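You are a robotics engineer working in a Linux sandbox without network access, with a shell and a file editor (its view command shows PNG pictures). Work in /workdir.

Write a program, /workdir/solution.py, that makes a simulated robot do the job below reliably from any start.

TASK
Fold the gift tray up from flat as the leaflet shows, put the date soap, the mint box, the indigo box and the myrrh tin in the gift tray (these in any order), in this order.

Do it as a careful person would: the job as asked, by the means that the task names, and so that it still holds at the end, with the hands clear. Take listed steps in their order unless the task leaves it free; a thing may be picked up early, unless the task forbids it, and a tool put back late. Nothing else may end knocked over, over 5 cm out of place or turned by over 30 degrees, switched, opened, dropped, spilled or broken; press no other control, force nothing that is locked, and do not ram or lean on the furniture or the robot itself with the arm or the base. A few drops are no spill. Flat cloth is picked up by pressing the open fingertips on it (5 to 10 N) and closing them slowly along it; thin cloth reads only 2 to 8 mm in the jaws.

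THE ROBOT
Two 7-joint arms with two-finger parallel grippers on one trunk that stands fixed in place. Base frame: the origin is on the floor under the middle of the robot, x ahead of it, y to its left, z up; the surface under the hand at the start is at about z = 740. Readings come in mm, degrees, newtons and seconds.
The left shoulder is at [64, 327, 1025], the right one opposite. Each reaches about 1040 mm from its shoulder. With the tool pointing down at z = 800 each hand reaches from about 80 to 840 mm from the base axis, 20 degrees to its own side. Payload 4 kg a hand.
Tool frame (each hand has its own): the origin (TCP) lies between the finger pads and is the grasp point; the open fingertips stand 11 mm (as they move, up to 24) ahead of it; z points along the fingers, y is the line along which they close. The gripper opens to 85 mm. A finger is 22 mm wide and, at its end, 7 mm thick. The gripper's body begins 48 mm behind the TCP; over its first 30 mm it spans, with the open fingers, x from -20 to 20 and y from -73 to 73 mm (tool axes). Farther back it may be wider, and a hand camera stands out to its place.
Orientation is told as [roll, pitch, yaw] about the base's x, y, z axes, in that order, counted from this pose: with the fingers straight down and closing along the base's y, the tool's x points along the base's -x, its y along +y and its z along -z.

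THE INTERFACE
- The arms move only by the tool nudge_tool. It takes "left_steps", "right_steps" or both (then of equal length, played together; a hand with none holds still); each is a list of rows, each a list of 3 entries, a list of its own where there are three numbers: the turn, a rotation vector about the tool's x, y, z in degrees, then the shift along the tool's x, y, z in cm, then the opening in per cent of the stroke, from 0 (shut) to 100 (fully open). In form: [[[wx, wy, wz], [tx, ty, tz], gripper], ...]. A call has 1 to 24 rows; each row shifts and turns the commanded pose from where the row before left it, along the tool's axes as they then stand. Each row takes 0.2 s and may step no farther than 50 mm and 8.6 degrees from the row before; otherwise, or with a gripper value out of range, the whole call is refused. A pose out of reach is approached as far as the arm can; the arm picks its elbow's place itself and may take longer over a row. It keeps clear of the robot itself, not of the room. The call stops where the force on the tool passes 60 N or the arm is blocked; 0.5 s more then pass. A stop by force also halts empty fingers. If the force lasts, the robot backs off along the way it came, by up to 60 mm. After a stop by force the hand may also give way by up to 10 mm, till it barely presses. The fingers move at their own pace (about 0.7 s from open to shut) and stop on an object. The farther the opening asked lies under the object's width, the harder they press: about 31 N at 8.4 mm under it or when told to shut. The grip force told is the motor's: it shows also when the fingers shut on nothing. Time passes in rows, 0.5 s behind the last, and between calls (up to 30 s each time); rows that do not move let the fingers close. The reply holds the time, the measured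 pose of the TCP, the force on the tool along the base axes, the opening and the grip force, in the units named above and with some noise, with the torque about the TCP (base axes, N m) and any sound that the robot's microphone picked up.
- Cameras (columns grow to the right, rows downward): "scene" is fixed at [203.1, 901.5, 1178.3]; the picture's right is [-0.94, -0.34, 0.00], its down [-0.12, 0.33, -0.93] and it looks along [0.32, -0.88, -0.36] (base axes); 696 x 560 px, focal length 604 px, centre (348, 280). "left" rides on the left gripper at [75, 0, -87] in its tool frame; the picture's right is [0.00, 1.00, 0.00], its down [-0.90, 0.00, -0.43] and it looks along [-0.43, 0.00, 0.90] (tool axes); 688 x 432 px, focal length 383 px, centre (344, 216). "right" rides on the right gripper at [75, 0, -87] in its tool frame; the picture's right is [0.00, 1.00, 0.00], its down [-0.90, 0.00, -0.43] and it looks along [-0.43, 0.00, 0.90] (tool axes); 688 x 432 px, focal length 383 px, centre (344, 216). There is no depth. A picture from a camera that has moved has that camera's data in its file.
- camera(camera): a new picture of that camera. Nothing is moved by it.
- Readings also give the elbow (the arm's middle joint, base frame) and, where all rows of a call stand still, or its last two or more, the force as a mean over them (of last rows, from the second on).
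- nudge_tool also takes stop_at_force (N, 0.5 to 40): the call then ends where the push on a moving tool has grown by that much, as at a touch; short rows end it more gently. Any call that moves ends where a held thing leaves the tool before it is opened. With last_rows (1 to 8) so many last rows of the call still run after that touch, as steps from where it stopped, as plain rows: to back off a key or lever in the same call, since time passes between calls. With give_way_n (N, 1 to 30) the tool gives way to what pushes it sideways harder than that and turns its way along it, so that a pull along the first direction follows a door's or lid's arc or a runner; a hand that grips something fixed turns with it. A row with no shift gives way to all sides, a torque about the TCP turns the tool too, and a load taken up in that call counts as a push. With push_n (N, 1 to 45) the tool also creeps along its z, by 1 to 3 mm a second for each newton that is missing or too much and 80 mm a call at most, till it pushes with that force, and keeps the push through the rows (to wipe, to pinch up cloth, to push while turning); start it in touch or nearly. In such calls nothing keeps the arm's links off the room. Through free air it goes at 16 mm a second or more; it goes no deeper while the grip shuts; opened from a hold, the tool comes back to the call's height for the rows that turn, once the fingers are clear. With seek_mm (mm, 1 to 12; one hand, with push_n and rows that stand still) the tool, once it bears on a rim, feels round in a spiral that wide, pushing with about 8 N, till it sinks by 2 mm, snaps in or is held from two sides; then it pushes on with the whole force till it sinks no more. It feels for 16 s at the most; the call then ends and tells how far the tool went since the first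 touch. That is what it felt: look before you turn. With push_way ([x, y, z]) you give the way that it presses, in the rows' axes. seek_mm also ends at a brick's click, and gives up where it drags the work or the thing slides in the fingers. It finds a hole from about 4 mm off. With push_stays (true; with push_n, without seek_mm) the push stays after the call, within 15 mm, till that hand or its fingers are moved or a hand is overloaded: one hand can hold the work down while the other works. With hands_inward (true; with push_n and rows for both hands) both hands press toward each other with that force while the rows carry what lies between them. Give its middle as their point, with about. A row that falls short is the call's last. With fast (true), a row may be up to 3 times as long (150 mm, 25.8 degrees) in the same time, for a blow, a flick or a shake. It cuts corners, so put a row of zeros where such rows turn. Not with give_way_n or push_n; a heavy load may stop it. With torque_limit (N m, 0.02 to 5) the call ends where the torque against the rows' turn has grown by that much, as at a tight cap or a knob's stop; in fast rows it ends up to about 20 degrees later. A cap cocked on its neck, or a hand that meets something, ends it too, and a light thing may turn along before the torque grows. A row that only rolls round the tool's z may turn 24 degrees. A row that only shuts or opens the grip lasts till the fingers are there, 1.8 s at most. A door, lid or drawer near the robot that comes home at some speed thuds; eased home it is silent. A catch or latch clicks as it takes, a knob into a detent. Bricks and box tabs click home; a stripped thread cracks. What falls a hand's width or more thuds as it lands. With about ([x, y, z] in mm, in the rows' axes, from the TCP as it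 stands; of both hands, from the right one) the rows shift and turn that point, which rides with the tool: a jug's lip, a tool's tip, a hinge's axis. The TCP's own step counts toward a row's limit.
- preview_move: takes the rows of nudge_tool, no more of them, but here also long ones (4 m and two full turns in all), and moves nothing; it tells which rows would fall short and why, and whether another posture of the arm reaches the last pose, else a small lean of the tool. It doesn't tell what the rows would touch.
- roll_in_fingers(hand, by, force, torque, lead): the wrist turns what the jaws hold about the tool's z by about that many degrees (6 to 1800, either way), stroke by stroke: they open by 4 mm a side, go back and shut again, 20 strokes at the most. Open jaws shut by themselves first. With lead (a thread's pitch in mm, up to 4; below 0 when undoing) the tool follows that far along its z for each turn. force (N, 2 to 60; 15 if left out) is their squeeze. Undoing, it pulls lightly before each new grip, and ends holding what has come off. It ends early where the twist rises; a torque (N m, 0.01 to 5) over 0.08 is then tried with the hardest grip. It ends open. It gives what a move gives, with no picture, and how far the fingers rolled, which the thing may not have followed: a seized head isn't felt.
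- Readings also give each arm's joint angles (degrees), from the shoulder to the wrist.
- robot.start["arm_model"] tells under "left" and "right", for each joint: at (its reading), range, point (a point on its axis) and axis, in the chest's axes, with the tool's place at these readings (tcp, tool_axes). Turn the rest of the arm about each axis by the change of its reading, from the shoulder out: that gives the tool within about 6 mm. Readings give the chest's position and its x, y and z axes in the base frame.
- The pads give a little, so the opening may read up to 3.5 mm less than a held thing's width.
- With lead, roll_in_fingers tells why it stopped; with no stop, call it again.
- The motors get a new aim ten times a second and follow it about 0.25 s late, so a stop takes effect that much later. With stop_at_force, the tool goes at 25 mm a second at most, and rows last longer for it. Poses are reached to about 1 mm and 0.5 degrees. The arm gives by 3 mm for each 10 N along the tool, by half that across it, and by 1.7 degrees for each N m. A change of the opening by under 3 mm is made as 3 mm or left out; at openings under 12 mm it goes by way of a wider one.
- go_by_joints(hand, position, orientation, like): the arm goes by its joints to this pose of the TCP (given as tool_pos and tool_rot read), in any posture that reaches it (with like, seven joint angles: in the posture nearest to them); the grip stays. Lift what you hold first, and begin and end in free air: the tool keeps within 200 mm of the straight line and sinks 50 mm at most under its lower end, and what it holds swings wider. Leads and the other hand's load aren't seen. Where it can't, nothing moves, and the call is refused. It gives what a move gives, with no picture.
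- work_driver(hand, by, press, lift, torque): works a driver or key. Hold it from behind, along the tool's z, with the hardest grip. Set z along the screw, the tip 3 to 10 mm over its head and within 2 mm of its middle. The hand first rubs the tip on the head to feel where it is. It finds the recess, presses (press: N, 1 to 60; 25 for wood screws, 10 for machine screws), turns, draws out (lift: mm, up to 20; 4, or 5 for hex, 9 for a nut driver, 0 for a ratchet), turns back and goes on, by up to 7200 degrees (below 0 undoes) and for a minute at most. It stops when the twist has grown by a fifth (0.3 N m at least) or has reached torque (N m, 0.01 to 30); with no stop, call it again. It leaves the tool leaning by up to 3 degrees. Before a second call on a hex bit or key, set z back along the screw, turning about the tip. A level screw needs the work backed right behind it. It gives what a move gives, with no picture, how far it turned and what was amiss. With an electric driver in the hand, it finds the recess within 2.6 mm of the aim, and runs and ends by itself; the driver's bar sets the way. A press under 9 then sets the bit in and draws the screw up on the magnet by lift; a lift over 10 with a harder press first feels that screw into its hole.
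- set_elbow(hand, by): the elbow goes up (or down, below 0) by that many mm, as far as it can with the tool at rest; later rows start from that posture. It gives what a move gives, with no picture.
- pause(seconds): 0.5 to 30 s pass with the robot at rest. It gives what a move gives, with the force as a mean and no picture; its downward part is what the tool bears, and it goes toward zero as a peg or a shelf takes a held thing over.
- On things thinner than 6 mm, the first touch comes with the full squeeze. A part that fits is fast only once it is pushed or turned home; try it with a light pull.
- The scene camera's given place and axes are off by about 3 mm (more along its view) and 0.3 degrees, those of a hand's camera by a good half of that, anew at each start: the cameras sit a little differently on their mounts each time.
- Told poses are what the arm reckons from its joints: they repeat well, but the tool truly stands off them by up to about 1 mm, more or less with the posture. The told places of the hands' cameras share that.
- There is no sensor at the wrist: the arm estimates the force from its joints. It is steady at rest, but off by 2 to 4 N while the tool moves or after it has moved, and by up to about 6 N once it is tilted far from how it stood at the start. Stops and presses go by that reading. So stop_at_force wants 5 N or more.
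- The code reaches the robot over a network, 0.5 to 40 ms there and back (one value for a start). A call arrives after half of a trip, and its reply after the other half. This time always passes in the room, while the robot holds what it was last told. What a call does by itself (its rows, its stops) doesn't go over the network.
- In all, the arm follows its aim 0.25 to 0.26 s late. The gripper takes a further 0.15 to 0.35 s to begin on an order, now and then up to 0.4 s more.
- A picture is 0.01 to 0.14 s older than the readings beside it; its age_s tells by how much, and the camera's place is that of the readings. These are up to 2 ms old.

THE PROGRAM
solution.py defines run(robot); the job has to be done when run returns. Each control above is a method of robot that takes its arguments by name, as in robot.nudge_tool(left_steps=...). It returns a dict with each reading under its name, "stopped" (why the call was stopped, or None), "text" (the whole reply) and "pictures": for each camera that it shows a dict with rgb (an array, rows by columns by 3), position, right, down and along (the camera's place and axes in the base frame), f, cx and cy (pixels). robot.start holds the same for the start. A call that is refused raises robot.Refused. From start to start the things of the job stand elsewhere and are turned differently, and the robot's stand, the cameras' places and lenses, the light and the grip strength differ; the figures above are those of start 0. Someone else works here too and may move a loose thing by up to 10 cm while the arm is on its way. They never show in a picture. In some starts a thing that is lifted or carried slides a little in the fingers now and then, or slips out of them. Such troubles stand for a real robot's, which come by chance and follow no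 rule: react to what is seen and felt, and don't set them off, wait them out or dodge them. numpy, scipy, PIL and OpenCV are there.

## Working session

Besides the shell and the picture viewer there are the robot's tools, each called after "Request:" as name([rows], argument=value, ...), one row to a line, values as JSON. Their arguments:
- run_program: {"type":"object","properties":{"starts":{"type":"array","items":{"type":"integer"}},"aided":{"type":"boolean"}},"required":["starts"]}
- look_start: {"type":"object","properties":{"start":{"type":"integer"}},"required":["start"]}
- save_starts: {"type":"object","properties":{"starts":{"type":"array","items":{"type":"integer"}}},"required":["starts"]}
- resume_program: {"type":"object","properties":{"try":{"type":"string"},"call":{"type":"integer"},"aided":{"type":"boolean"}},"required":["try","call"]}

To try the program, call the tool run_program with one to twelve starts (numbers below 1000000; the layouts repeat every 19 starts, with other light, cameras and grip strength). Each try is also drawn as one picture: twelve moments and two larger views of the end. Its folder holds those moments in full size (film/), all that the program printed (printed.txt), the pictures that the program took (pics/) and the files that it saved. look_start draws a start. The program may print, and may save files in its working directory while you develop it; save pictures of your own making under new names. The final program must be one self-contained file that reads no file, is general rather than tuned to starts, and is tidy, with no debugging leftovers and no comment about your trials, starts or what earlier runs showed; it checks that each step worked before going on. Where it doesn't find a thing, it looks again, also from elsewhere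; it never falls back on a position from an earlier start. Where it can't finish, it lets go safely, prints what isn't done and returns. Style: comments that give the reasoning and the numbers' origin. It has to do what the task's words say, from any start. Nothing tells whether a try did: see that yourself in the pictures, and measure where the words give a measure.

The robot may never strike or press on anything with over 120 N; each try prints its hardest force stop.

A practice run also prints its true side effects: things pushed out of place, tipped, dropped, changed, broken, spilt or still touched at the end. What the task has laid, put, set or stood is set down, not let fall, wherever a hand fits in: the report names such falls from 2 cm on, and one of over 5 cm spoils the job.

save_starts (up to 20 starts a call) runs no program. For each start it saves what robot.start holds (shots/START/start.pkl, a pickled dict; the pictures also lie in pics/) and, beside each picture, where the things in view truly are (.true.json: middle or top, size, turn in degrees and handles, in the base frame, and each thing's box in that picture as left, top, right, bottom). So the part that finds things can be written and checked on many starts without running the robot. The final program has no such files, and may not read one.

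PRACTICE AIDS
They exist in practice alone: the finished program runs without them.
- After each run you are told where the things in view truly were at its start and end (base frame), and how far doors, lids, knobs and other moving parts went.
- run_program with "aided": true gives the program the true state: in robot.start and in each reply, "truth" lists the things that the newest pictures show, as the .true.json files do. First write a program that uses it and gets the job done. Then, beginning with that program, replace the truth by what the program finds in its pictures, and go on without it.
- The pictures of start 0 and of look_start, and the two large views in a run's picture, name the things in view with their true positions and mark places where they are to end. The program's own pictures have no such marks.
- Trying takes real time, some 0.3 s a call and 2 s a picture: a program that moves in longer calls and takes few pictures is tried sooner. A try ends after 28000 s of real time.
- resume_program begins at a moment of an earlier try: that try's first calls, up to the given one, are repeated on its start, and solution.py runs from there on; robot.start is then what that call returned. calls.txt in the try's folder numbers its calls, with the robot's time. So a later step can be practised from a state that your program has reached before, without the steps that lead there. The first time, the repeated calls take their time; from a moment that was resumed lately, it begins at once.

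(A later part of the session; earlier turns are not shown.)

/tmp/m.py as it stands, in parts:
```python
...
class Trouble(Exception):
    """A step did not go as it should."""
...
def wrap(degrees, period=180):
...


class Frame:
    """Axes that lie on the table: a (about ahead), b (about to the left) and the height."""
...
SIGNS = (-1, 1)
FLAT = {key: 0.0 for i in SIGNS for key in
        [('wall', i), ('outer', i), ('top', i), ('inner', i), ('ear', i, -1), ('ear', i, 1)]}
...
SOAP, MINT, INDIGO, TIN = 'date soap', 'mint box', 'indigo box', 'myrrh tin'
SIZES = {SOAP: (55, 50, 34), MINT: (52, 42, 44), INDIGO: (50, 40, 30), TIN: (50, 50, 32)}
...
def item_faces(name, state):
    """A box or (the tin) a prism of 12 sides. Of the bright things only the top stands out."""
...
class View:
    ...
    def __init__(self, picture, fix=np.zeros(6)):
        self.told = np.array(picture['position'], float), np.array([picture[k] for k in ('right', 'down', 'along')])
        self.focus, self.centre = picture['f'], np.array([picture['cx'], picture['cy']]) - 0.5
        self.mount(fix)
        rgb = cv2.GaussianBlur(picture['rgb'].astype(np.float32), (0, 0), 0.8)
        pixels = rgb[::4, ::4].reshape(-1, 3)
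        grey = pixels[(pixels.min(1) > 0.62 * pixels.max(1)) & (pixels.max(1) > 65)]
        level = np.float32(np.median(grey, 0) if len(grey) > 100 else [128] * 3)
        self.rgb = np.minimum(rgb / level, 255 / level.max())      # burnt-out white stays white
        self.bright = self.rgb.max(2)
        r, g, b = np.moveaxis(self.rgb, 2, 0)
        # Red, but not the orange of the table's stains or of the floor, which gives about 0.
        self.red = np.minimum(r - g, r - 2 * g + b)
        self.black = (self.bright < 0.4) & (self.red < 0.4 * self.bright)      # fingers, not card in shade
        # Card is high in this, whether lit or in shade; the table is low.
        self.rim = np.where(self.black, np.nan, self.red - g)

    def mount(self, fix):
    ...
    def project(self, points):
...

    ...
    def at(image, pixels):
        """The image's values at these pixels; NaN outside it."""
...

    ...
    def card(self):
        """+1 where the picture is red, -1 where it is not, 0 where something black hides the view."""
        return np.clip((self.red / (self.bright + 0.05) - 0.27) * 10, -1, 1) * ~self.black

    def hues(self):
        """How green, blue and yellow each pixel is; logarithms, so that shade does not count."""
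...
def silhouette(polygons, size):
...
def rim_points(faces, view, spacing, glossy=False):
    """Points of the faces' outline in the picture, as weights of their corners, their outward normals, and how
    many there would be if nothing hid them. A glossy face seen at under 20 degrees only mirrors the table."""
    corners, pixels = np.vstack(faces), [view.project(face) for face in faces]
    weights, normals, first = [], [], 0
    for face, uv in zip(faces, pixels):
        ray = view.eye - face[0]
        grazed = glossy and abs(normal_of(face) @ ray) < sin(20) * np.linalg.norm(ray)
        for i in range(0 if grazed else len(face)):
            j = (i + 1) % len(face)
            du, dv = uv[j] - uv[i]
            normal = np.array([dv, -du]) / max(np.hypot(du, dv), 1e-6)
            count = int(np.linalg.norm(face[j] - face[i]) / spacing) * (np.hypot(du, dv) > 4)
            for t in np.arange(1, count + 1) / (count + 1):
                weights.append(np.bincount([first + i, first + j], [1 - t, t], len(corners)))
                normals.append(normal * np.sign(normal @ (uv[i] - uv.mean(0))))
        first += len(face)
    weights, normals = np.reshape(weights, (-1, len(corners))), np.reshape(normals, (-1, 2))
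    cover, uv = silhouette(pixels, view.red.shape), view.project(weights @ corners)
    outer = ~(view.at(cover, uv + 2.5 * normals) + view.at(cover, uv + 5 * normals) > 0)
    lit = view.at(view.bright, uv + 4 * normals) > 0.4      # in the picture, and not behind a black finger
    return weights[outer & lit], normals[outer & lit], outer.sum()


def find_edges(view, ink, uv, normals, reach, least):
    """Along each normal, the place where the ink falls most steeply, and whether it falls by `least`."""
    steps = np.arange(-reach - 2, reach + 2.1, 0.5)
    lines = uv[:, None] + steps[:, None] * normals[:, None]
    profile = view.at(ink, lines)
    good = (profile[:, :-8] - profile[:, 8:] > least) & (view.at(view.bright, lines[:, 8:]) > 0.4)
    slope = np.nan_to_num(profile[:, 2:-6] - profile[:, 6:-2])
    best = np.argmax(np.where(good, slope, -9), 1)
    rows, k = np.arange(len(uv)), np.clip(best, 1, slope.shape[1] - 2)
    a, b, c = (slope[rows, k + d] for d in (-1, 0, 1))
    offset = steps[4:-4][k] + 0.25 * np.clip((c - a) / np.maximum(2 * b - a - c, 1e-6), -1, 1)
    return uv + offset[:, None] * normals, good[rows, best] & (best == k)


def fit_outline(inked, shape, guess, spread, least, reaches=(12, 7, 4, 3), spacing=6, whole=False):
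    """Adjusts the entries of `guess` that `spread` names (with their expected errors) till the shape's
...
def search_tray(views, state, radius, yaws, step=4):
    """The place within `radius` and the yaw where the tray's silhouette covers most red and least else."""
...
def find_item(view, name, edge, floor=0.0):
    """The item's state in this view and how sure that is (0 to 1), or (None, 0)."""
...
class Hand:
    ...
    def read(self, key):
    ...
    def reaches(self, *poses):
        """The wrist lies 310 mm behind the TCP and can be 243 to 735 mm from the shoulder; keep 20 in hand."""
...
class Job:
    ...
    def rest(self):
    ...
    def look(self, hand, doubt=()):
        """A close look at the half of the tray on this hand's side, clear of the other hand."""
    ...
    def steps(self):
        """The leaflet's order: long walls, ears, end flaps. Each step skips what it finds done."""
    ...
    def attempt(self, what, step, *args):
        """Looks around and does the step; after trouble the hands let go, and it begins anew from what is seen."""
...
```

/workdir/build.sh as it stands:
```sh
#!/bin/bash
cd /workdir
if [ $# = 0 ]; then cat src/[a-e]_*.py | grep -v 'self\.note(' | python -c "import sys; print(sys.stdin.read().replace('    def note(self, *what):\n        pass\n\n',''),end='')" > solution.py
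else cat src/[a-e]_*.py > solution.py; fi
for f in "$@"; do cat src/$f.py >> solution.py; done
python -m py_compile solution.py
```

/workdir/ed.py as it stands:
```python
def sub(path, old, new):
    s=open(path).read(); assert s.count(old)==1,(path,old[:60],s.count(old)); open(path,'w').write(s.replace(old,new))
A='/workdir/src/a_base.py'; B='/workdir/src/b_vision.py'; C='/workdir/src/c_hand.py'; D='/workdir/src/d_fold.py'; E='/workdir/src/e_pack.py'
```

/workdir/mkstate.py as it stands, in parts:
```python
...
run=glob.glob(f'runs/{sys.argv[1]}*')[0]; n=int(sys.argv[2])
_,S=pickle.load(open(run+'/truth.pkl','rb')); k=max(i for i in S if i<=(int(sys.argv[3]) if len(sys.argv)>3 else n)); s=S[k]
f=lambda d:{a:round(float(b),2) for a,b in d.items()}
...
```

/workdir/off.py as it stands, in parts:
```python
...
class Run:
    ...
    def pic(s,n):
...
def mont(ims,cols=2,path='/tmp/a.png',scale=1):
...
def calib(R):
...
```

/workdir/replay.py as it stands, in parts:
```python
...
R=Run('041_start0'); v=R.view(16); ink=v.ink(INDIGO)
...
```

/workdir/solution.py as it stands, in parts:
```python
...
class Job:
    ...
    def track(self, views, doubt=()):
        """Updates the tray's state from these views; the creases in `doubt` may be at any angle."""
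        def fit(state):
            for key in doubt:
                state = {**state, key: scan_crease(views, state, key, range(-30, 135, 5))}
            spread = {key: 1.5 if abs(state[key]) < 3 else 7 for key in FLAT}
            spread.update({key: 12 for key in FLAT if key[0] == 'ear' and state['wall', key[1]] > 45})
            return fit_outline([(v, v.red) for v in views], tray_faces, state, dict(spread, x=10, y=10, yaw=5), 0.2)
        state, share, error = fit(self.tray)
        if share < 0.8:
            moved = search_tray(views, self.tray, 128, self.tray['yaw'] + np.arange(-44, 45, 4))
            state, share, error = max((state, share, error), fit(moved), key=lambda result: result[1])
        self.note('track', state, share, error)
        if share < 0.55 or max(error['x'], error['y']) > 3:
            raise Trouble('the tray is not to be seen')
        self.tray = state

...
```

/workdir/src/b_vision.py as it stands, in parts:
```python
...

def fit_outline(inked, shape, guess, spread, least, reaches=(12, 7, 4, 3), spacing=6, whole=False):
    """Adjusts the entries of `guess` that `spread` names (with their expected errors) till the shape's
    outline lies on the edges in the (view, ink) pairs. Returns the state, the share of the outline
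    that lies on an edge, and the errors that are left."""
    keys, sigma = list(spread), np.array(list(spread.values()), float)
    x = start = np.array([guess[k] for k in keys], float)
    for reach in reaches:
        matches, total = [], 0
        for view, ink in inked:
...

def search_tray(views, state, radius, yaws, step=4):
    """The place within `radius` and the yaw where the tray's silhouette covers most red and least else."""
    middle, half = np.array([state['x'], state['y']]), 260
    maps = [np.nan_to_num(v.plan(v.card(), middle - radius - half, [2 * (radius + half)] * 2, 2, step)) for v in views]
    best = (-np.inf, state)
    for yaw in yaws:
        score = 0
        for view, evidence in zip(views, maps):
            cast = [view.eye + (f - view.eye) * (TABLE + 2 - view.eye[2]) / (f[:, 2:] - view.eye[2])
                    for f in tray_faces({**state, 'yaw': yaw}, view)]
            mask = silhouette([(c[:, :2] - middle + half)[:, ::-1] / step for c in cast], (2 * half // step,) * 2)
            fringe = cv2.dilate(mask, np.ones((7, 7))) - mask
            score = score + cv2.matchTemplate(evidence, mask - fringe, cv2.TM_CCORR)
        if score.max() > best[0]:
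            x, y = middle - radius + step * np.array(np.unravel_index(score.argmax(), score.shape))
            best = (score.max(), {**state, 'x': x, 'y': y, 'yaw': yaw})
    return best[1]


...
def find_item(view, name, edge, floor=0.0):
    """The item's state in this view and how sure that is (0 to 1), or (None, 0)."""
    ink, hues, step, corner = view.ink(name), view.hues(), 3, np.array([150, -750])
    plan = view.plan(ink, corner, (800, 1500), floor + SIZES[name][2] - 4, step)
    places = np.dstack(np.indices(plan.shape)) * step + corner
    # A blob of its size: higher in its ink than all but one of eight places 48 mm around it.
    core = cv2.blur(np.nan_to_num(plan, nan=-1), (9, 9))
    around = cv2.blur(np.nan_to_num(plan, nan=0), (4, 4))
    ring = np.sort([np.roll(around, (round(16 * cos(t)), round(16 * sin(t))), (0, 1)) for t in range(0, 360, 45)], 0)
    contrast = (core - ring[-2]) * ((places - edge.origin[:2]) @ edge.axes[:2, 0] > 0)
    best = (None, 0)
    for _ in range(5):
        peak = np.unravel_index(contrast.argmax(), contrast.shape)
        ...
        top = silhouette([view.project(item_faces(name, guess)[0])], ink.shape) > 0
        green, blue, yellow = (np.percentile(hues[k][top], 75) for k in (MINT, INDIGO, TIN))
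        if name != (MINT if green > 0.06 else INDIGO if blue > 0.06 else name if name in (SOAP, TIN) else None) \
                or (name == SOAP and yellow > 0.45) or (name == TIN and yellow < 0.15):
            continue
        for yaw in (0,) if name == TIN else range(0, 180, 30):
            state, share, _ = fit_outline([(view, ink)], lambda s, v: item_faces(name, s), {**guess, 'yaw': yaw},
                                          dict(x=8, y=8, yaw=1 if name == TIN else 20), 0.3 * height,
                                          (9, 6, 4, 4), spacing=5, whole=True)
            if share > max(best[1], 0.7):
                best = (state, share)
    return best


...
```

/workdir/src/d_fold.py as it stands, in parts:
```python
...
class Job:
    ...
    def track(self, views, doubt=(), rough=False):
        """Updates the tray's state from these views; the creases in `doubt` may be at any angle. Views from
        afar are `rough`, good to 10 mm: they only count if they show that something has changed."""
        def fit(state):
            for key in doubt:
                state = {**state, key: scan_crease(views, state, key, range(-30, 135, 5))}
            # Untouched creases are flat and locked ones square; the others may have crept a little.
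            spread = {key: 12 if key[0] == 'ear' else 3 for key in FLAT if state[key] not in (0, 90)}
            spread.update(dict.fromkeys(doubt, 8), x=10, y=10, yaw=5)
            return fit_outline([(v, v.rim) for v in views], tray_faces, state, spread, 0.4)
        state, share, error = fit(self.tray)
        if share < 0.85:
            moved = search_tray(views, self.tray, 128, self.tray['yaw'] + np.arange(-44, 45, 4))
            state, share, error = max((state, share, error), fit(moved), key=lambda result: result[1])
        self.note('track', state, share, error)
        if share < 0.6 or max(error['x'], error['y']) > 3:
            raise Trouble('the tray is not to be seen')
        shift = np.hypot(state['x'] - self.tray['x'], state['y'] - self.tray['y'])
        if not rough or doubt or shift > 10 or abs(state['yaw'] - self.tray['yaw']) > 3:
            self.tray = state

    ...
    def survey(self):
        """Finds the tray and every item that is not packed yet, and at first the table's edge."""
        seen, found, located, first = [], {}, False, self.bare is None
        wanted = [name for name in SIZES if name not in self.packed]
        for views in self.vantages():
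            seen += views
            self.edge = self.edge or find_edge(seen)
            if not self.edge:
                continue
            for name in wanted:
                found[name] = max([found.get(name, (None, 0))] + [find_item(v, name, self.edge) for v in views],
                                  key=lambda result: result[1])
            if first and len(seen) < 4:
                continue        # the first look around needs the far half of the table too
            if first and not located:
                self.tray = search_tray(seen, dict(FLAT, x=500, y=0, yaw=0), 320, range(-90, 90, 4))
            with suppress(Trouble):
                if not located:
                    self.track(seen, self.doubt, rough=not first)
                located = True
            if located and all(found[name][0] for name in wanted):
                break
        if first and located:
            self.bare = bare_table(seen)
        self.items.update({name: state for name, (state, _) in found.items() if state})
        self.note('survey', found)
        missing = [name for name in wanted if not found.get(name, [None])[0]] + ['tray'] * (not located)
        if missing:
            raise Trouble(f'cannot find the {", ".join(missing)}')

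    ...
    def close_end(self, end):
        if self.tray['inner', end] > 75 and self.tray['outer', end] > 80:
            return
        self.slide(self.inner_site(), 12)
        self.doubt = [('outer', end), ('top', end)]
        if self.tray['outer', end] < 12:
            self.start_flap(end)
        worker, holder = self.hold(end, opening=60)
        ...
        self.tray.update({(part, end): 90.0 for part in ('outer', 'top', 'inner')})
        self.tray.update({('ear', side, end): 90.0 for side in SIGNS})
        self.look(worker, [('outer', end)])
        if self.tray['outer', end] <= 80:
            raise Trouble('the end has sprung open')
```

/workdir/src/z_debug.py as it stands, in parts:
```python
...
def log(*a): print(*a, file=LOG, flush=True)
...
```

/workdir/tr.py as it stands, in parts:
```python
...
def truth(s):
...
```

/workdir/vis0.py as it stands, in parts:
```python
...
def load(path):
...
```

View /tmp/a.png

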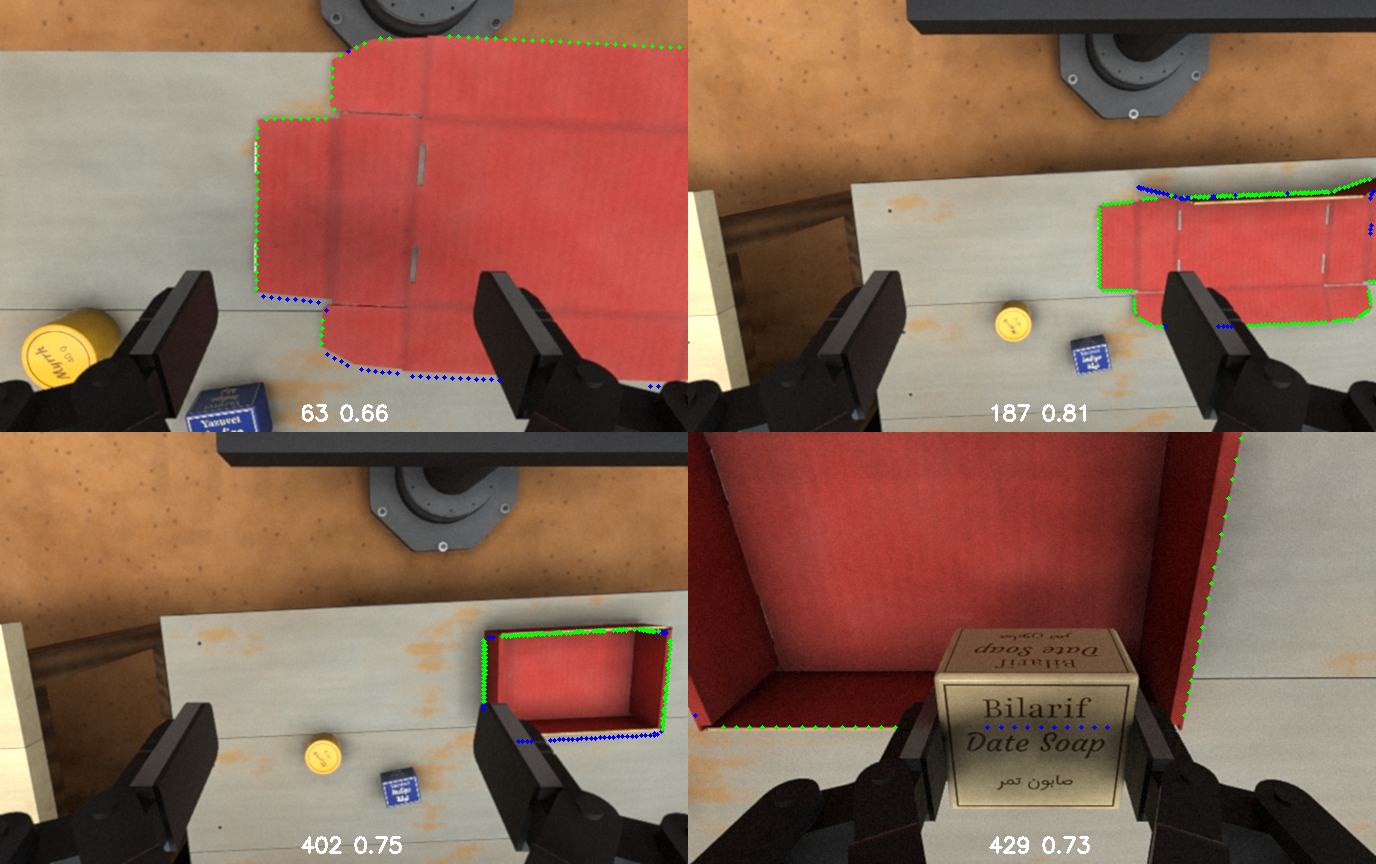

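```bash
cd /workdir && python - <<'EOF'
from ed import *
s=open(B).read()
i=s.index("def fit_outline("); j=s.index("def search_tray(")
s=s[:i]+'''def fit_outline(inked, shape, guess, spread, least, reaches=(12, 7, 4, 3, 7), spacing=6, item=False):
    """Adjusts the entries of `guess` that `spread` names (with their expected errors) till the shape's
    outline lies on the edges in the (view, ink) pairs, sought within one reach (pixels) after another.
    Returns the state, the share of the outline that has an edge within the last reach, and the errors
    that are left. Of an item, hidden parts count as missed."""
    def match(reach):
        matches, total = [], 0
        for view, ink in inked:
            faces = shape({**guess, **dict(zip(keys, x))}, view)
            weights, normals, count = rim_points(faces, view, spacing, glossy=item)
            targets, found = find_edges(view, ink, view.project(weights @ np.vstack(faces)), normals, reach, least)
            matches.append((view, weights[found], normals[found], targets[found]))
            total += count if item else len(weights)
        return matches, sum(len(m[1]) for m in matches) / max(total, 12)

    def misses(values, matches):
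        state = {**guess, **dict(zip(keys, values))}
        return np.concatenate([((view.project(w @ np.vstack(shape(state, view))) - t) * n).sum(1)
                               for view, w, n, t in matches])
    keys, sigma = list(spread), np.array(list(spread.values()), float)
    x = start = np.array([guess[k] for k in keys], float)
    for reach in reaches[:-1]:
        matches, before = match(reach)[0], x
        miss = misses(x, matches)
        slopes = np.array([misses(x + 0.1 * e, matches) - miss for e in np.eye(len(x))]).T * 10
        for _ in range(5):
            left = miss + slopes @ (x - before)
            # Far misses count less; and as neighbouring points err alike, each counts as 2 px uncertain.
            trust = 1 / (1 + (4 * left / reach) ** 2) / 2 ** 2
            normal = slopes.T @ (trust[:, None] * slopes) + np.diag(sigma ** -2)
            x = x - np.linalg.solve(normal, slopes.T @ (trust * left) + (x - start) / sigma ** 2)
    errors = np.sqrt(np.diag(np.linalg.inv(normal)))
    return {**guess, **dict(zip(keys, x))}, match(reaches[-1])[1], dict(zip(keys, errors))


'''+s[j:]
open(B,'w').write(s)
sub(B,"(9, 6, 4, 4), spacing=5, whole=True)","(9, 6, 4, 4, 3), spacing=5, item=True)")
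sub(D,"share < 0.6 or","share < 0.55 or")
sub(D,"""        self.tray.update({('ear', side, end): 90.0 for side in SIGNS})
        self.look(worker, [('outer', end)])
        if self.tray['outer', end] <= 80:
            raise Trouble('the end has sprung open')
""","""        self.tray.update({('ear', side, end): 90.0 for side in SIGNS})
        self.look(worker, [('outer', end)])
        if self.tray['outer', end] <= 80:
            raise Trouble('the end has sprung open')
        self.tray['outer', end] = 90.0
""")
sub('mkstate.py',"_,S=pickle.load(open(run+'/truth.pkl','rb'));","import off\nR=off.Run(sys.argv[1])\nif sys.argv[1].startswith('041'): off.calib(R)\nS=R.saved;")
EOF
./py replay.py 041_start0 2>&1 | grep -o -E "[0-9]+s?:[^|]*q0\.[0-8][0-9A-Z]*" | tr '\n' '|'; ./py tv2.py
python mkstate.py 041_start3 368 && cat > src/x_trial.py <<'EOF'
def trial(J):
    J.tray.update(dict.fromkeys(FLAT,90.0))
    for st in J.steps()[8:]:
        if not J.attempt(*st): break
    J.rest()
EOF
./build.sh z_debug y_state x_trial
```

```text
83s:0.1,-1.1,0.4 q0.86|125s:-0.3,-0.5,-0.0 q0.86|127s:-0.4,-0.3,-0.0 q0.87|187s:0.3,0.0,0.2 q0.83|217:1.2,0.4,0.2 q0.88|429:1.6,0.6,-0.5 q0.73|450:1.3,0.0,-0.5 q0.75|471:1.1,-0.1,-0.6 q0.76|492:0.0,-0.5,-0.5 q0.74|MISS shots/19/pics/000_left.png mint box [431.2  43. ]
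date soap 24 [1.3 0.  0. ] [1.6 1.7 0.3] [0.89, 0.96, 1.0]
mint box 28 [ 1.5  0.1 -0.5] [2.4 1.9 0.9] [0.81, 0.88, 1.0]
indigo box 36 [-0.   0.7 -0. ] [1.7 1.3 0.9] [0.75, 0.92, 1.0]
myrrh tin 29 [-0.9  1.6  0. ] [1.5 1.8 0. ] [0.71, 0.98, 1.0]
state from 368
```

Request:
resume_program(try="041_start3", call=368, aided=true)

```text
start 3: the program ran to its end; ended at 810 s after 88 calls; force stops 0; side effects: none; picture: runs/042_start3/film.png
truly, at the start (base frame, mm): gift tray middle [436.0, -101.0, 741.0], turned 19.0 degrees; date soap middle [313.0, 128.0, 757.0], turned -146.0 degrees; gift tray inside top [435.0, -97.0, 742.0], turned 19.0 degrees; mint box middle [386.0, 263.0, 762.0], turned -117.0 degrees; indigo box middle [533.0, -268.0, 755.0], turned -57.0 degrees; myrrh tin middle [542.0, -422.0, 756.0], turned -140.0 degrees; gift tray front wall middle [467.0, -188.0, 741.0], turned to 0.0 degrees (shut 90.0, open 0.0); gift tray right back ear middle [532.0, 29.0, 741.0], turned to 0.0 degrees (shut 90.0, open 0.0); gift tray back wall middle [406.0, -14.0, 741.0], turned to 0.0 degrees (shut 90.0, open 0.0); gift tray left front ear middle [341.0, -230.0, 741.0], turned to 0.0 degrees (shut 90.0, open 0.0); gift tray right front ear middle [592.0, -142.0, 741.0], turned to 0.0 degrees (shut 90.0, open 0.0); gift tray right outer wall middle [561.0, -57.0, 741.0], turned to 0.0 degrees (shut 90.0, open 0.0); gift tray right wall top middle [588.0, -48.0, 741.0], turned to 0.0 degrees (shut 90.0, open 0.0); gift tray right inner wall middle [614.0, -38.0, 741.0], turned to 0.0 degrees (shut 90.0, open 0.0); gift tray left outer wall middle [312.0, -144.0, 741.0], turned to 0.0 degrees (shut 90.0, open 0.0); gift tray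 left back ear middle [281.0, -59.0, 741.0], turned to 0.0 degrees (shut 90.0, open 0.0)
truly, at the end (base frame, mm): gift tray middle [390.0, -2.0, 741.0], turned 88.0 degrees; date soap middle [422.0, 40.0, 759.0], turned 178.0 degrees; gift tray inside top [386.0, -2.0, 742.0], turned 88.0 degrees; mint box middle [361.0, 41.0, 764.0], turned -91.0 degrees; indigo box middle [420.0, -46.0, 757.0], turned -92.0 degrees; myrrh tin middle [357.0, -44.0, 758.0], turned -141.0 degrees; gift tray left wall top middle [387.0, -106.0, 793.0], turned to 89.9 degrees (shut 90.0, open 0.0); gift tray right wall top middle [393.0, 101.0, 793.0], turned to 88.8 degrees (shut 90.0, open 0.0); gift tray left outer wall middle [387.0, -108.0, 767.0], turned to 89.5 degrees (shut 90.0, open 0.0); gift tray left inner wall middle [388.0, -103.0, 767.0], turned to 89.3 degrees (shut 90.0, open 0.0); gift tray right outer wall middle [393.0, 104.0, 767.0], turned to 89.5 degrees (shut 90.0, open 0.0); gift tray left back ear middle [350.0, -105.0, 766.0], turned to 89.6 degrees (shut 90.0, open 0.0); gift tray left front ear middle [425.0, -107.0, 766.0], turned to 89.6 degrees (shut 90.0, open 0.0); gift tray right back ear middle [356.0, 102.0, 766.0], turned to 89.6 degrees (shut 90.0, open 0.0); gift tray right inner wall middle [393.0, 99.0, 768.0], turned to 90.4 degrees (shut 90.0, open 0.0); gift tray right front ear middle [430.0, 100.0, 766.0], turned to 89.6 degrees (shut 90.0, open 0.0)
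truly, parts that move: gift tray front wall turns from 90 (shut) to 0 (open) degrees: 0 at the start, 0 to 150 on the way, 89.2 at the end; gift tray right back ear turns from 90 (shut) to 0 (open) degrees: 0 at the start, -35.6 to 144.9 on the way, 89.6 at the end; gift tray back wall turns from 90 (shut) to 0 (open) degrees: 0 at the start, 0 to 151.7 on the way, 89.2 at the end; gift tray left front ear turns from 90 (shut) to 0 (open) degrees: 0 at the start, -27.7 to 141.2 on the way, 89.6 at the end; gift tray right front ear turns from 90 (shut) to 0 (open) degrees: 0 at the start, -27.7 to 144.7 on the way, 89.6 at the end; gift tray right outer wall turns from 90 (shut) to 0 (open) degrees: 0 at the start, 0 to 90.5 on the way, 89.5 at the end; gift tray right wall top turns from 90 (shut) to 0 (open) degrees: 0 at the start, 0 to 103.9 on the way, 88.8 at the end; gift tray right inner wall turns from 90 (shut) to 0 (open) degrees: 0 at the start, 0 to 96.4 on the way, 90.4 at the end
```

```bash
cd /workdir; cat $(ls -d runs/* | tail -1)/log.txt | sed -E 's/ [eotiw][-+]+=[-0-9\/]+//g' | cut -c1-200
```

```text
[374 690s] track x=389.6/390 y=-1.9/-2 yaw=-1.5/-2 q=1.00 e=0.2,0.3
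[374 690s] survey date 502,262 1.00 mint 352,365 1.00 indi 535,-267 1.00 myrr 543,-422 1.00
[376 692s] close look date soap [505.8 261.1  33.4] [505.0, 262.0, 757.0] -146.0 0 [33.3  0. ]
[379 699s] gripped date soap 50 50.0 20.5 | x=390 y=-2 yaw=-2 | F [ 1 -1  4] [ 2 -1 -2]
[382 702s] track x=390.2/390 y=-1.0/-2 yaw=-2.3/-2 q=0.83 e=0.4,0.2
[385 708s] set down 0.4 50.0 19.8 | x=390 y=-2 yaw=-2 | F [ 3 -1  1] [ 2 -1 -2]
[391 713s] track x=389.6/390 y=-2.1/-2 yaw=-1.5/-2 q=1.00 e=0.2,0.3
[391 713s] survey mint 352,365 1.00 indi 535,-268 1.00 myrr 543,-422 1.00
[393 715s] close look mint box [353.3 366.1  66.7] [353.0, 365.0, 762.0] -113.0 0 [-22.9   0. ]
[396 721s] gripped mint box 52 51.2 11.6 | x=390 y=-2 yaw=-2 | F [ 1 -1  0] [ 2 -1 -2]
[399 726s] track x=389.9/390 y=-1.9/-2 yaw=-1.5/-2 q=0.93 e=0.2,0.2
[402 732s] set down 0.1 51.2 11.5 | x=390 y=-2 yaw=-2 | F [ 1 -1  4] [ 2 -1 -2]
[408 738s] track x=390.0/390 y=-1.8/-2 yaw=-1.5/-2 q=1.00 e=0.2,0.3
[408 738s] survey indi 535,-267 1.00 myrr 543,-422 1.00
[410 741s] close look indigo box [ 532.9 -266.9  123.6] [533.0, -268.0, 755.0] -57.0 0 [30.4  0. ]
[413 747s] gripped indigo box 50 49.2 11.9 | x=390 y=-2 yaw=-2 | F [ 2 -1  2] [ 0 -2  1]
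[417 752s] track x=391.5/390 y=-3.0/-2 yaw=-1.6/-2 q=0.89 e=0.4,0.2
[420 757s] set down -0.2 49.2 11.7 | x=390 y=-2 yaw=-2 | F [ 2 -1  2] [ 2 -1 -1]
[426 762s] track x=389.7/390 y=-1.6/-2 yaw=-1.4/-2 q=1.00 e=0.2,0.3
[426 762s] survey myrr 543,-422 1.00
[428 766s] close look myrrh tin [ 542.1 -421.7    0. ] [542.0, -422.0, 756.0] -140.0 0 [0 0]
[431 772s] gripped myrrh tin 50 49.2 19.9 | x=390 y=-2 yaw=-2 | F [ 2 -1  2] [ 2 -2 -2]
[435 780s] track x=390.7/390 y=-2.6/-2 yaw=-1.5/-2 q=0.91 e=0.2,0.2
[438 785s] set down -0.4 49.2 20.5 | x=390 y=-2 yaw=-2 | F [ 2 -1  2] [ 1 -1 -1]
[444 791s] track x=389.8/390 y=-2.0/-2 yaw=-1.4/-2 q=1.00 e=0.2,0.3
[444 791s] survey
[446 794s] track x=389.0/390 y=-2.9/-2 yaw=-1.7/-2 q=1.00 e=0.2,0.3
[446 794s] close look mint box [360.2  39.7  88.7] [361.0, 41.0, 764.0] -91.0 0 [0 0]
[446 794s] close look indigo box None [420.0, -46.0, 757.0] -92.0 0 [0 0]
[446 794s] close look myrrh tin [356.2 -43.7   0. ] [357.0, -44.0, 758.0] -141.0 0 [0 0]
[446 794s] close look date soap None [422.0, 40.0, 759.0] 178.0 0 [0 0]
[450 801s] track x=391.3/390 y=-2.1/-2 yaw=-1.6/-2 q=0.98 e=0.2,0.3
[450 801s] close look indigo box None [420.0, -46.0, 757.0] -92.0 0 [0 0]
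[450 801s] close look date soap [423.6  40.2  -2. ] [422.0, 40.0, 759.0] 178.0 0 [0 0]
[454 806s] track x=389.5/390 y=-1.3/-2 yaw=-1.7/-2 q=1.00 e=0.2,0.3
[454 806s] close look indigo box [419.2 -45.4  89.3] [420.0, -46.0, 757.0] -92.0 0 [0 0]
```

```bash
cd /workdir && cat > /tmp/t4.py <<'EOF'
from off import *
R=Run('042')
mont([R.pic(n)['rgb'] for n in (435,446,450,454)]+[np.clip(R.view(446).ink(INDIGO)*700,0,255),np.clip(R.view(446).ink(SOAP)*150+110,0,255)])
EOF
./py /tmp/t4.py
```

```text
(no output)
```

View /tmp/a.png

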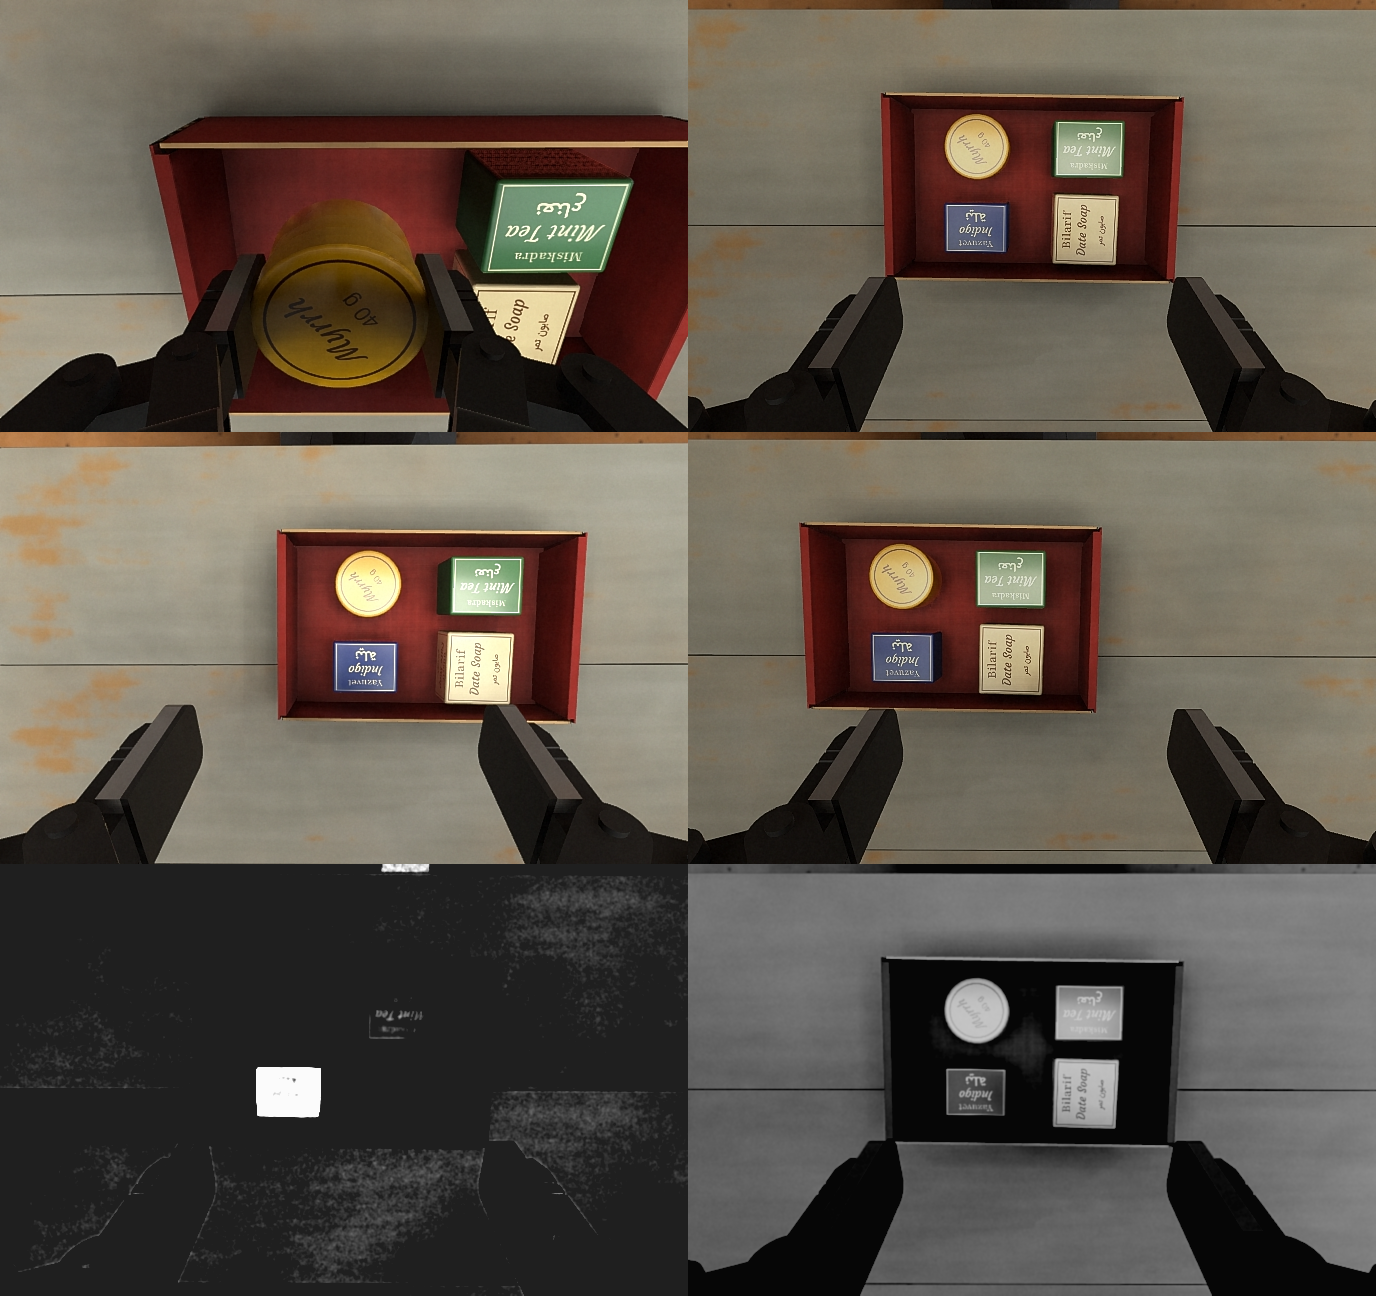

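```bash
cd /workdir && python - <<'EOF'
from ed import *
sub(B,"""        self.black = (self.bright < 0.4) & (self.red < 0.4 * self.bright)      # fingers, not card in shade
        # Card is high in this, whether lit or in shade; the table is low.
        self.rim = np.where(self.black, np.nan, self.red - g)
""","""        # 0 where the black fingers hide the view; card in shade is as dark, but still red.
        self.clear = np.float32((self.bright > 0.4) | (self.red > 0.4 * self.bright + 0.02))
        # Card is high in this, whether lit or in shade; the table is low.
        self.rim = np.where(self.clear, self.red - g, np.nan)
""")
sub(B,"* ~self.black","* self.clear")
sub(B,"lit = view.at(view.bright, uv + 4 * normals) > 0.4      # in the picture, and not behind a black finger","lit = view.at(view.clear, uv + 4 * normals) > 0.5      # in the picture, and not behind a finger")
sub(B,"(view.at(view.bright, lines[:, 8:]) > 0.4)","(view.at(view.clear, lines[:, 8:]) > 0.5)")
EOF
cat > ti.py <<'EOF'
# item detector over all pictures of runs: misses in close looks, and false finds anywhere
from off import *
for name in sys.argv[1:]:
    R=Run(name); L=open(R.dir+'/log.txt').read(); close={(int(m[1]),m[2]) for m in re.finditer(r'\[(\d+) \d+s\] close look (\w+ \w+)',L)}
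    for n in R.files:
        v=R.view(n); e=Frame(*R.state(n)['edge']); T=R.truth[n]
        for it in SIZES:
            t=T.get(it); fl=2 if t and t['centre'][2]>741+SIZES[it][2]/2 else 0
            st,q=find_item(v,it,e,fl)
            if st:
                d=np.array([st['x']-t['centre'][0],st['y']-t['centre'][1],0 if it==TIN else wrap(st['yaw']-t['yaw'])]) if t else np.array([99])
                if abs(d).max()>7: print(name,n,'BAD',it,d,round(q,2),round(st['x']),round(st['y']))
                elif (n,it) in close and q<0.9: print(name,n,'weak',it,round(q,2))
            elif t:
                uv=v.project(np.array(t['centre']))
                if 45<uv[0]<643 and 40<uv[1]<240 and t['centre'][2]<770: print(name,n,'MISS',it,'close' if (n,it) in close else '',fl,uv)
EOF
./py ti.py 042 041_start0; ./py tv2.py; ./py replay.py 041_start0 2>&1 | grep -o -E "[0-9]+s?:[^|]*q0\.[0-8][0-9A-Z]*" | tr '\n' '|'
```

```text
MISS shots/19/pics/000_left.png mint box [431.2  43. ]
date soap 24 [1.3 0.  0. ] [1.6 1.7 0.4] [0.89, 0.95, 1.0]
mint box 28 [ 1.5  0.1 -0.6] [2.4 1.9 1.1] [0.78, 0.88, 1.0]
indigo box 36 [-0.   0.7 -0. ] [1.7 1.3 0.9] [0.75, 0.92, 1.0]
myrrh tin 29 [-0.9  1.6  0. ] [1.5 1.8 0. ] [0.71, 0.98, 1.0]
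83s:0.1,-1.1,0.4 q0.86|125s:-0.3,-0.5,-0.0 q0.86|127s:-0.4,-0.3,-0.0 q0.87|187s:0.3,-0.1,0.2 q0.81|217:1.2,0.4,0.2 q0.88|429:1.6,0.6,-0.5 q0.73|450:1.3,0.0,-0.5 q0.75|471:1.1,-0.1,-0.6 q0.73|492:0.0,-0.5,-0.5 q0.73|Traceback (most recent call last):
  File "/workdir/ti.py", line 6, in <module>
    v=R.view(n); e=Frame(*R.state(n)['edge']); T=R.truth[n]
                                                 ~~~~~~~^^^
KeyError: 368
```

```bash
cd /workdir && sed -i 's/    for n in R.files:/    for n in sorted(set(R.files)\&set(R.truth)):/' ti.py && ./py ti.py 042 041_start0 041_start3; python mock.py | grep -v '{}'; ./build.sh z_debug
```

```text
042 407 MISS mint box  2 [143.5 177.6]
042 417 BAD date soap [ 2.   2.1 89.6] 0.72 424 42
042 417 MISS mint box  2 [556.5  62.7]
042 425 MISS mint box  2 [143.3 177.4]
042 426 MISS indigo box  2 [535.8 220.5]
042 435 MISS mint box  2 [529.8 207.7]
042 443 MISS mint box  2 [143.3 177.4]
041_start0 355 BAD date soap [-185.9 -368.   -24.8] 0.71 443 23
041_start0 416 MISS date soap close 0 [346.2 170.8]
041_start3 8 BAD date soap [389.8 -51.8 -58.4] 0.75 703 76
```

```bash
cd /workdir && cat > /tmp/t4.py <<'EOF'
from off import *
import off
R=Run('041_start0'); calib(R)
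_f=fit_outline
def ff(*a,**k):
    r=_f(*a,**k); print({k:round(float(v)) for k,v in a[2].items()},round(a[4],2),{k:round(float(v)) for k,v in r[0].items()},round(r[1],2)); return r
off.fit_outline=ff
for n in (416,422):
    v=R.view(n); print(find_item(v,SOAP,Frame(*R.state(n)['edge']))[1])
    top = silhouette([v.project(item_faces(SOAP, dict(x=671,y=339,z=0,yaw=0))[0])], v.red.shape) > 0
    print([round(float(np.percentile(v.hues()[k][top], 75)),2) for k in (MINT, INDIGO, TIN)])
mont([R.pic(n)['rgb'] for n in (416,422)],scale=0.7)
EOF
./py /tmp/t4.py
```

```text
{'x': 829, 'y': 340, 'z': 0, 'yaw': 0} 0.16 {'x': 830, 'y': 335, 'z': 0, 'yaw': -18} 0.17
{'x': 829, 'y': 340, 'z': 0, 'yaw': 30} 0.16 {'x': 833, 'y': 338, 'z': 0, 'yaw': 43} 0.21
{'x': 829, 'y': 340, 'z': 0, 'yaw': 60} 0.16 {'x': 833, 'y': 338, 'z': 0, 'yaw': 58} 0.21
{'x': 829, 'y': 340, 'z': 0, 'yaw': 90} 0.16 {'x': 829, 'y': 341, 'z': 0, 'yaw': 99} 0.29
{'x': 829, 'y': 340, 'z': 0, 'yaw': 120} 0.16 {'x': 826, 'y': 339, 'z': 0, 'yaw': 112} 0.18
{'x': 829, 'y': 340, 'z': 0, 'yaw': 150} 0.16 {'x': 830, 'y': 338, 'z': 0, 'yaw': 149} 0.21
{'x': 821, 'y': 235, 'z': 0, 'yaw': 0} 0.14 {'x': 822, 'y': 235, 'z': 0, 'yaw': -11} 0.08
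{'x': 821, 'y': 235, 'z': 0, 'yaw': 30} 0.14 {'x': 826, 'y': 236, 'z': 0, 'yaw': 55} 0.29
{'x': 821, 'y': 235, 'z': 0, 'yaw': 60} 0.14 {'x': 827, 'y': 237, 'z': 0, 'yaw': 55} 0.28
{'x': 821, 'y': 235, 'z': 0, 'yaw': 90} 0.14 {'x': 823, 'y': 235, 'z': 0, 'yaw': 86} 0.1
{'x': 821, 'y': 235, 'z': 0, 'yaw': 120} 0.14 {'x': 822, 'y': 235, 'z': 0, 'yaw': 144} 0.25
{'x': 821, 'y': 235, 'z': 0, 'yaw': 150} 0.14 {'x': 823, 'y': 237, 'z': 0, 'yaw': 145} 0.24
{'x': 678, 'y': 339, 'z': 0, 'yaw': 0} 0.11 {'x': 677, 'y': 337, 'z': 0, 'yaw': -7} 0.35
{'x': 678, 'y': 339, 'z': 0, 'yaw': 30} 0.11 {'x': 673, 'y': 338, 'z': 0, 'yaw': 29} 0.71
{'x': 678, 'y': 339, 'z': 0, 'yaw': 60} 0.11 {'x': 678, 'y': 337, 'z': 0, 'yaw': 60} 0.3
{'x': 678, 'y': 339, 'z': 0, 'yaw': 90} 0.11 {'x': 679, 'y': 338, 'z': 0, 'yaw': 85} 0.38
{'x': 678, 'y': 339, 'z': 0, 'yaw': 120} 0.11 {'x': 670, 'y': 338, 'z': 0, 'yaw': 119} 1.0
{'x': 678, 'y': 339, 'z': 0, 'yaw': 150} 0.11 {'x': 675, 'y': 338, 'z': 0, 'yaw': 142} 0.47
1.0
[-0.05, -0.17, 0.14]
{'x': 833, 'y': 339, 'z': 0, 'yaw': 0} 0.16 {'x': 833, 'y': 334, 'z': 0, 'yaw': -30} 0.21
{'x': 833, 'y': 339, 'z': 0, 'yaw': 30} 0.16 {'x': 834, 'y': 335, 'z': 0, 'yaw': 50} 0.21
{'x': 833, 'y': 339, 'z': 0, 'yaw': 60} 0.16 {'x': 836, 'y': 335, 'z': 0, 'yaw': 59} 0.24
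{'x': 833, 'y': 339, 'z': 0, 'yaw': 90} 0.16 {'x': 833, 'y': 341, 'z': 0, 'yaw': 100} 0.32
{'x': 833, 'y': 339, 'z': 0, 'yaw': 120} 0.16 {'x': 835, 'y': 337, 'z': 0, 'yaw': 123} 0.12
{'x': 833, 'y': 339, 'z': 0, 'yaw': 150} 0.16 {'x': 833, 'y': 335, 'z': 0, 'yaw': 149} 0.22
{'x': 824, 'y': 231, 'z': 0, 'yaw': 0} 0.14 {'x': 828, 'y': 233, 'z': 0, 'yaw': -34} 0.26
{'x': 824, 'y': 231, 'z': 0, 'yaw': 30} 0.14 {'x': 826, 'y': 229, 'z': 0, 'yaw': 47} 0.2
{'x': 824, 'y': 231, 'z': 0, 'yaw': 60} 0.14 {'x': 827, 'y': 230, 'z': 0, 'yaw': 55} 0.31
{'x': 824, 'y': 231, 'z': 0, 'yaw': 90} 0.14 {'x': 824, 'y': 230, 'z': 0, 'yaw': 82} 0.07
{'x': 824, 'y': 231, 'z': 0, 'yaw': 120} 0.14 {'x': 827, 'y': 234, 'z': 0, 'yaw': 144} 0.23
{'x': 824, 'y': 231, 'z': 0, 'yaw': 150} 0.14 {'x': 825, 'y': 231, 'z': 0, 'yaw': 145} 0.28
{'x': 681, 'y': 340, 'z': 0, 'yaw': 0} 0.11 {'x': 677, 'y': 339, 'z': 0, 'yaw': 9} 0.37
{'x': 681, 'y': 340, 'z': 0, 'yaw': 30} 0.11 {'x': 675, 'y': 338, 'z': 0, 'yaw': 29} 0.72
{'x': 681, 'y': 340, 'z': 0, 'yaw': 60} 0.11 {'x': 681, 'y': 335, 'z': 0, 'yaw': 60} 0.24
{'x': 681, 'y': 340, 'z': 0, 'yaw': 90} 0.11 {'x': 680, 'y': 337, 'z': 0, 'yaw': 94} 0.33
{'x': 681, 'y': 340, 'z': 0, 'yaw': 120} 0.11 {'x': 672, 'y': 338, 'z': 0, 'yaw': 119} 1.0
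{'x': 681, 'y': 340, 'z': 0, 'yaw': 150} 0.11 {'x': 678, 'y': 339, 'z': 0, 'yaw': 145} 0.3
1.0
[-0.05, -0.17, 0.14]
```

View /tmp/a.png

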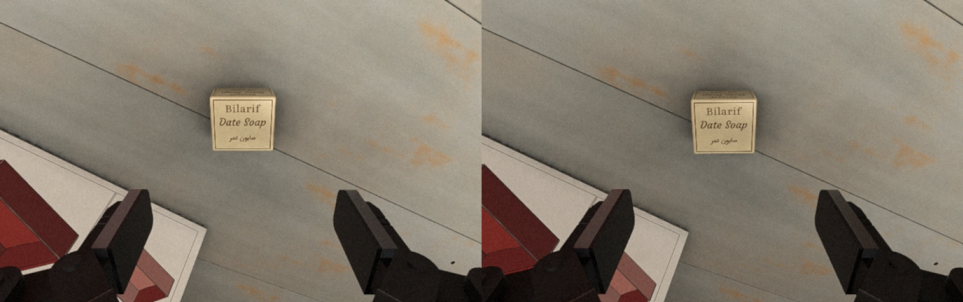

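```bash
cd /workdir && python - <<'EOF'
from ed import *
sub(B,"""    plan = view.plan(ink, corner, (800, 1500), floor + SIZES[name][2] - 4, step)
""","""    unhidden = np.where(view.clear, ink, np.maximum(ink, 0))       # behind the fingers, assume table
    plan = view.plan(unhidden, corner, (800, 1500), floor + SIZES[name][2] - 4, step)
""")
sub(B,"""    for _ in range(5):
        peak =""","""    for _ in range(8):
        peak =""")
sub(D,"""            if located and all(found[name][0] for name in wanted):""","""            if located and all(found[name][1] > 0.85 for name in wanted):""")
EOF
./py ti.py 041_start0 041_start3; ./py tv2.py; ./build.sh z_debug
```

```text
041_start0 211 BAD date soap [-261.9 -347.3  -25.1] 0.72 367 44
041_start0 355 BAD date soap [-185.9 -368.   -24.8] 0.71 443 23
041_start0 416 MISS date soap close 0 [346.2 170.8]
041_start3 8 BAD date soap [389.8 -51.8 -58.4] 0.75 703 76
BAD shots/8/pics/000_right.png date soap [ 258.4 -155.3  -64.3] 0.71 [870.1  41.8]
BAD shots/16/pics/000_right.png date soap [ 242.4 -475.7   83.1] 0.73 [1026.9  172.2]
MISS shots/19/pics/000_left.png mint box [431.2  43. ]
BAD shots/27/pics/000_right.png date soap [ 260.3 -153.9  -63.7] 0.75 [870.1  14.1]
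date soap 24 [1.3 0.  0. ] [1.6 1.7 0.3] [0.89, 0.95, 1.0]
mint box 28 [ 1.5  0.1 -0.6] [2.4 1.9 1.1] [0.78, 0.88, 1.0]
indigo box 36 [-0.   0.7 -0. ] [1.7 1.3 0.9] [0.75, 0.92, 1.0]
myrrh tin 29 [-0.9  1.6  0. ] [1.5 1.8 0. ] [0.71, 0.98, 1.0]
```

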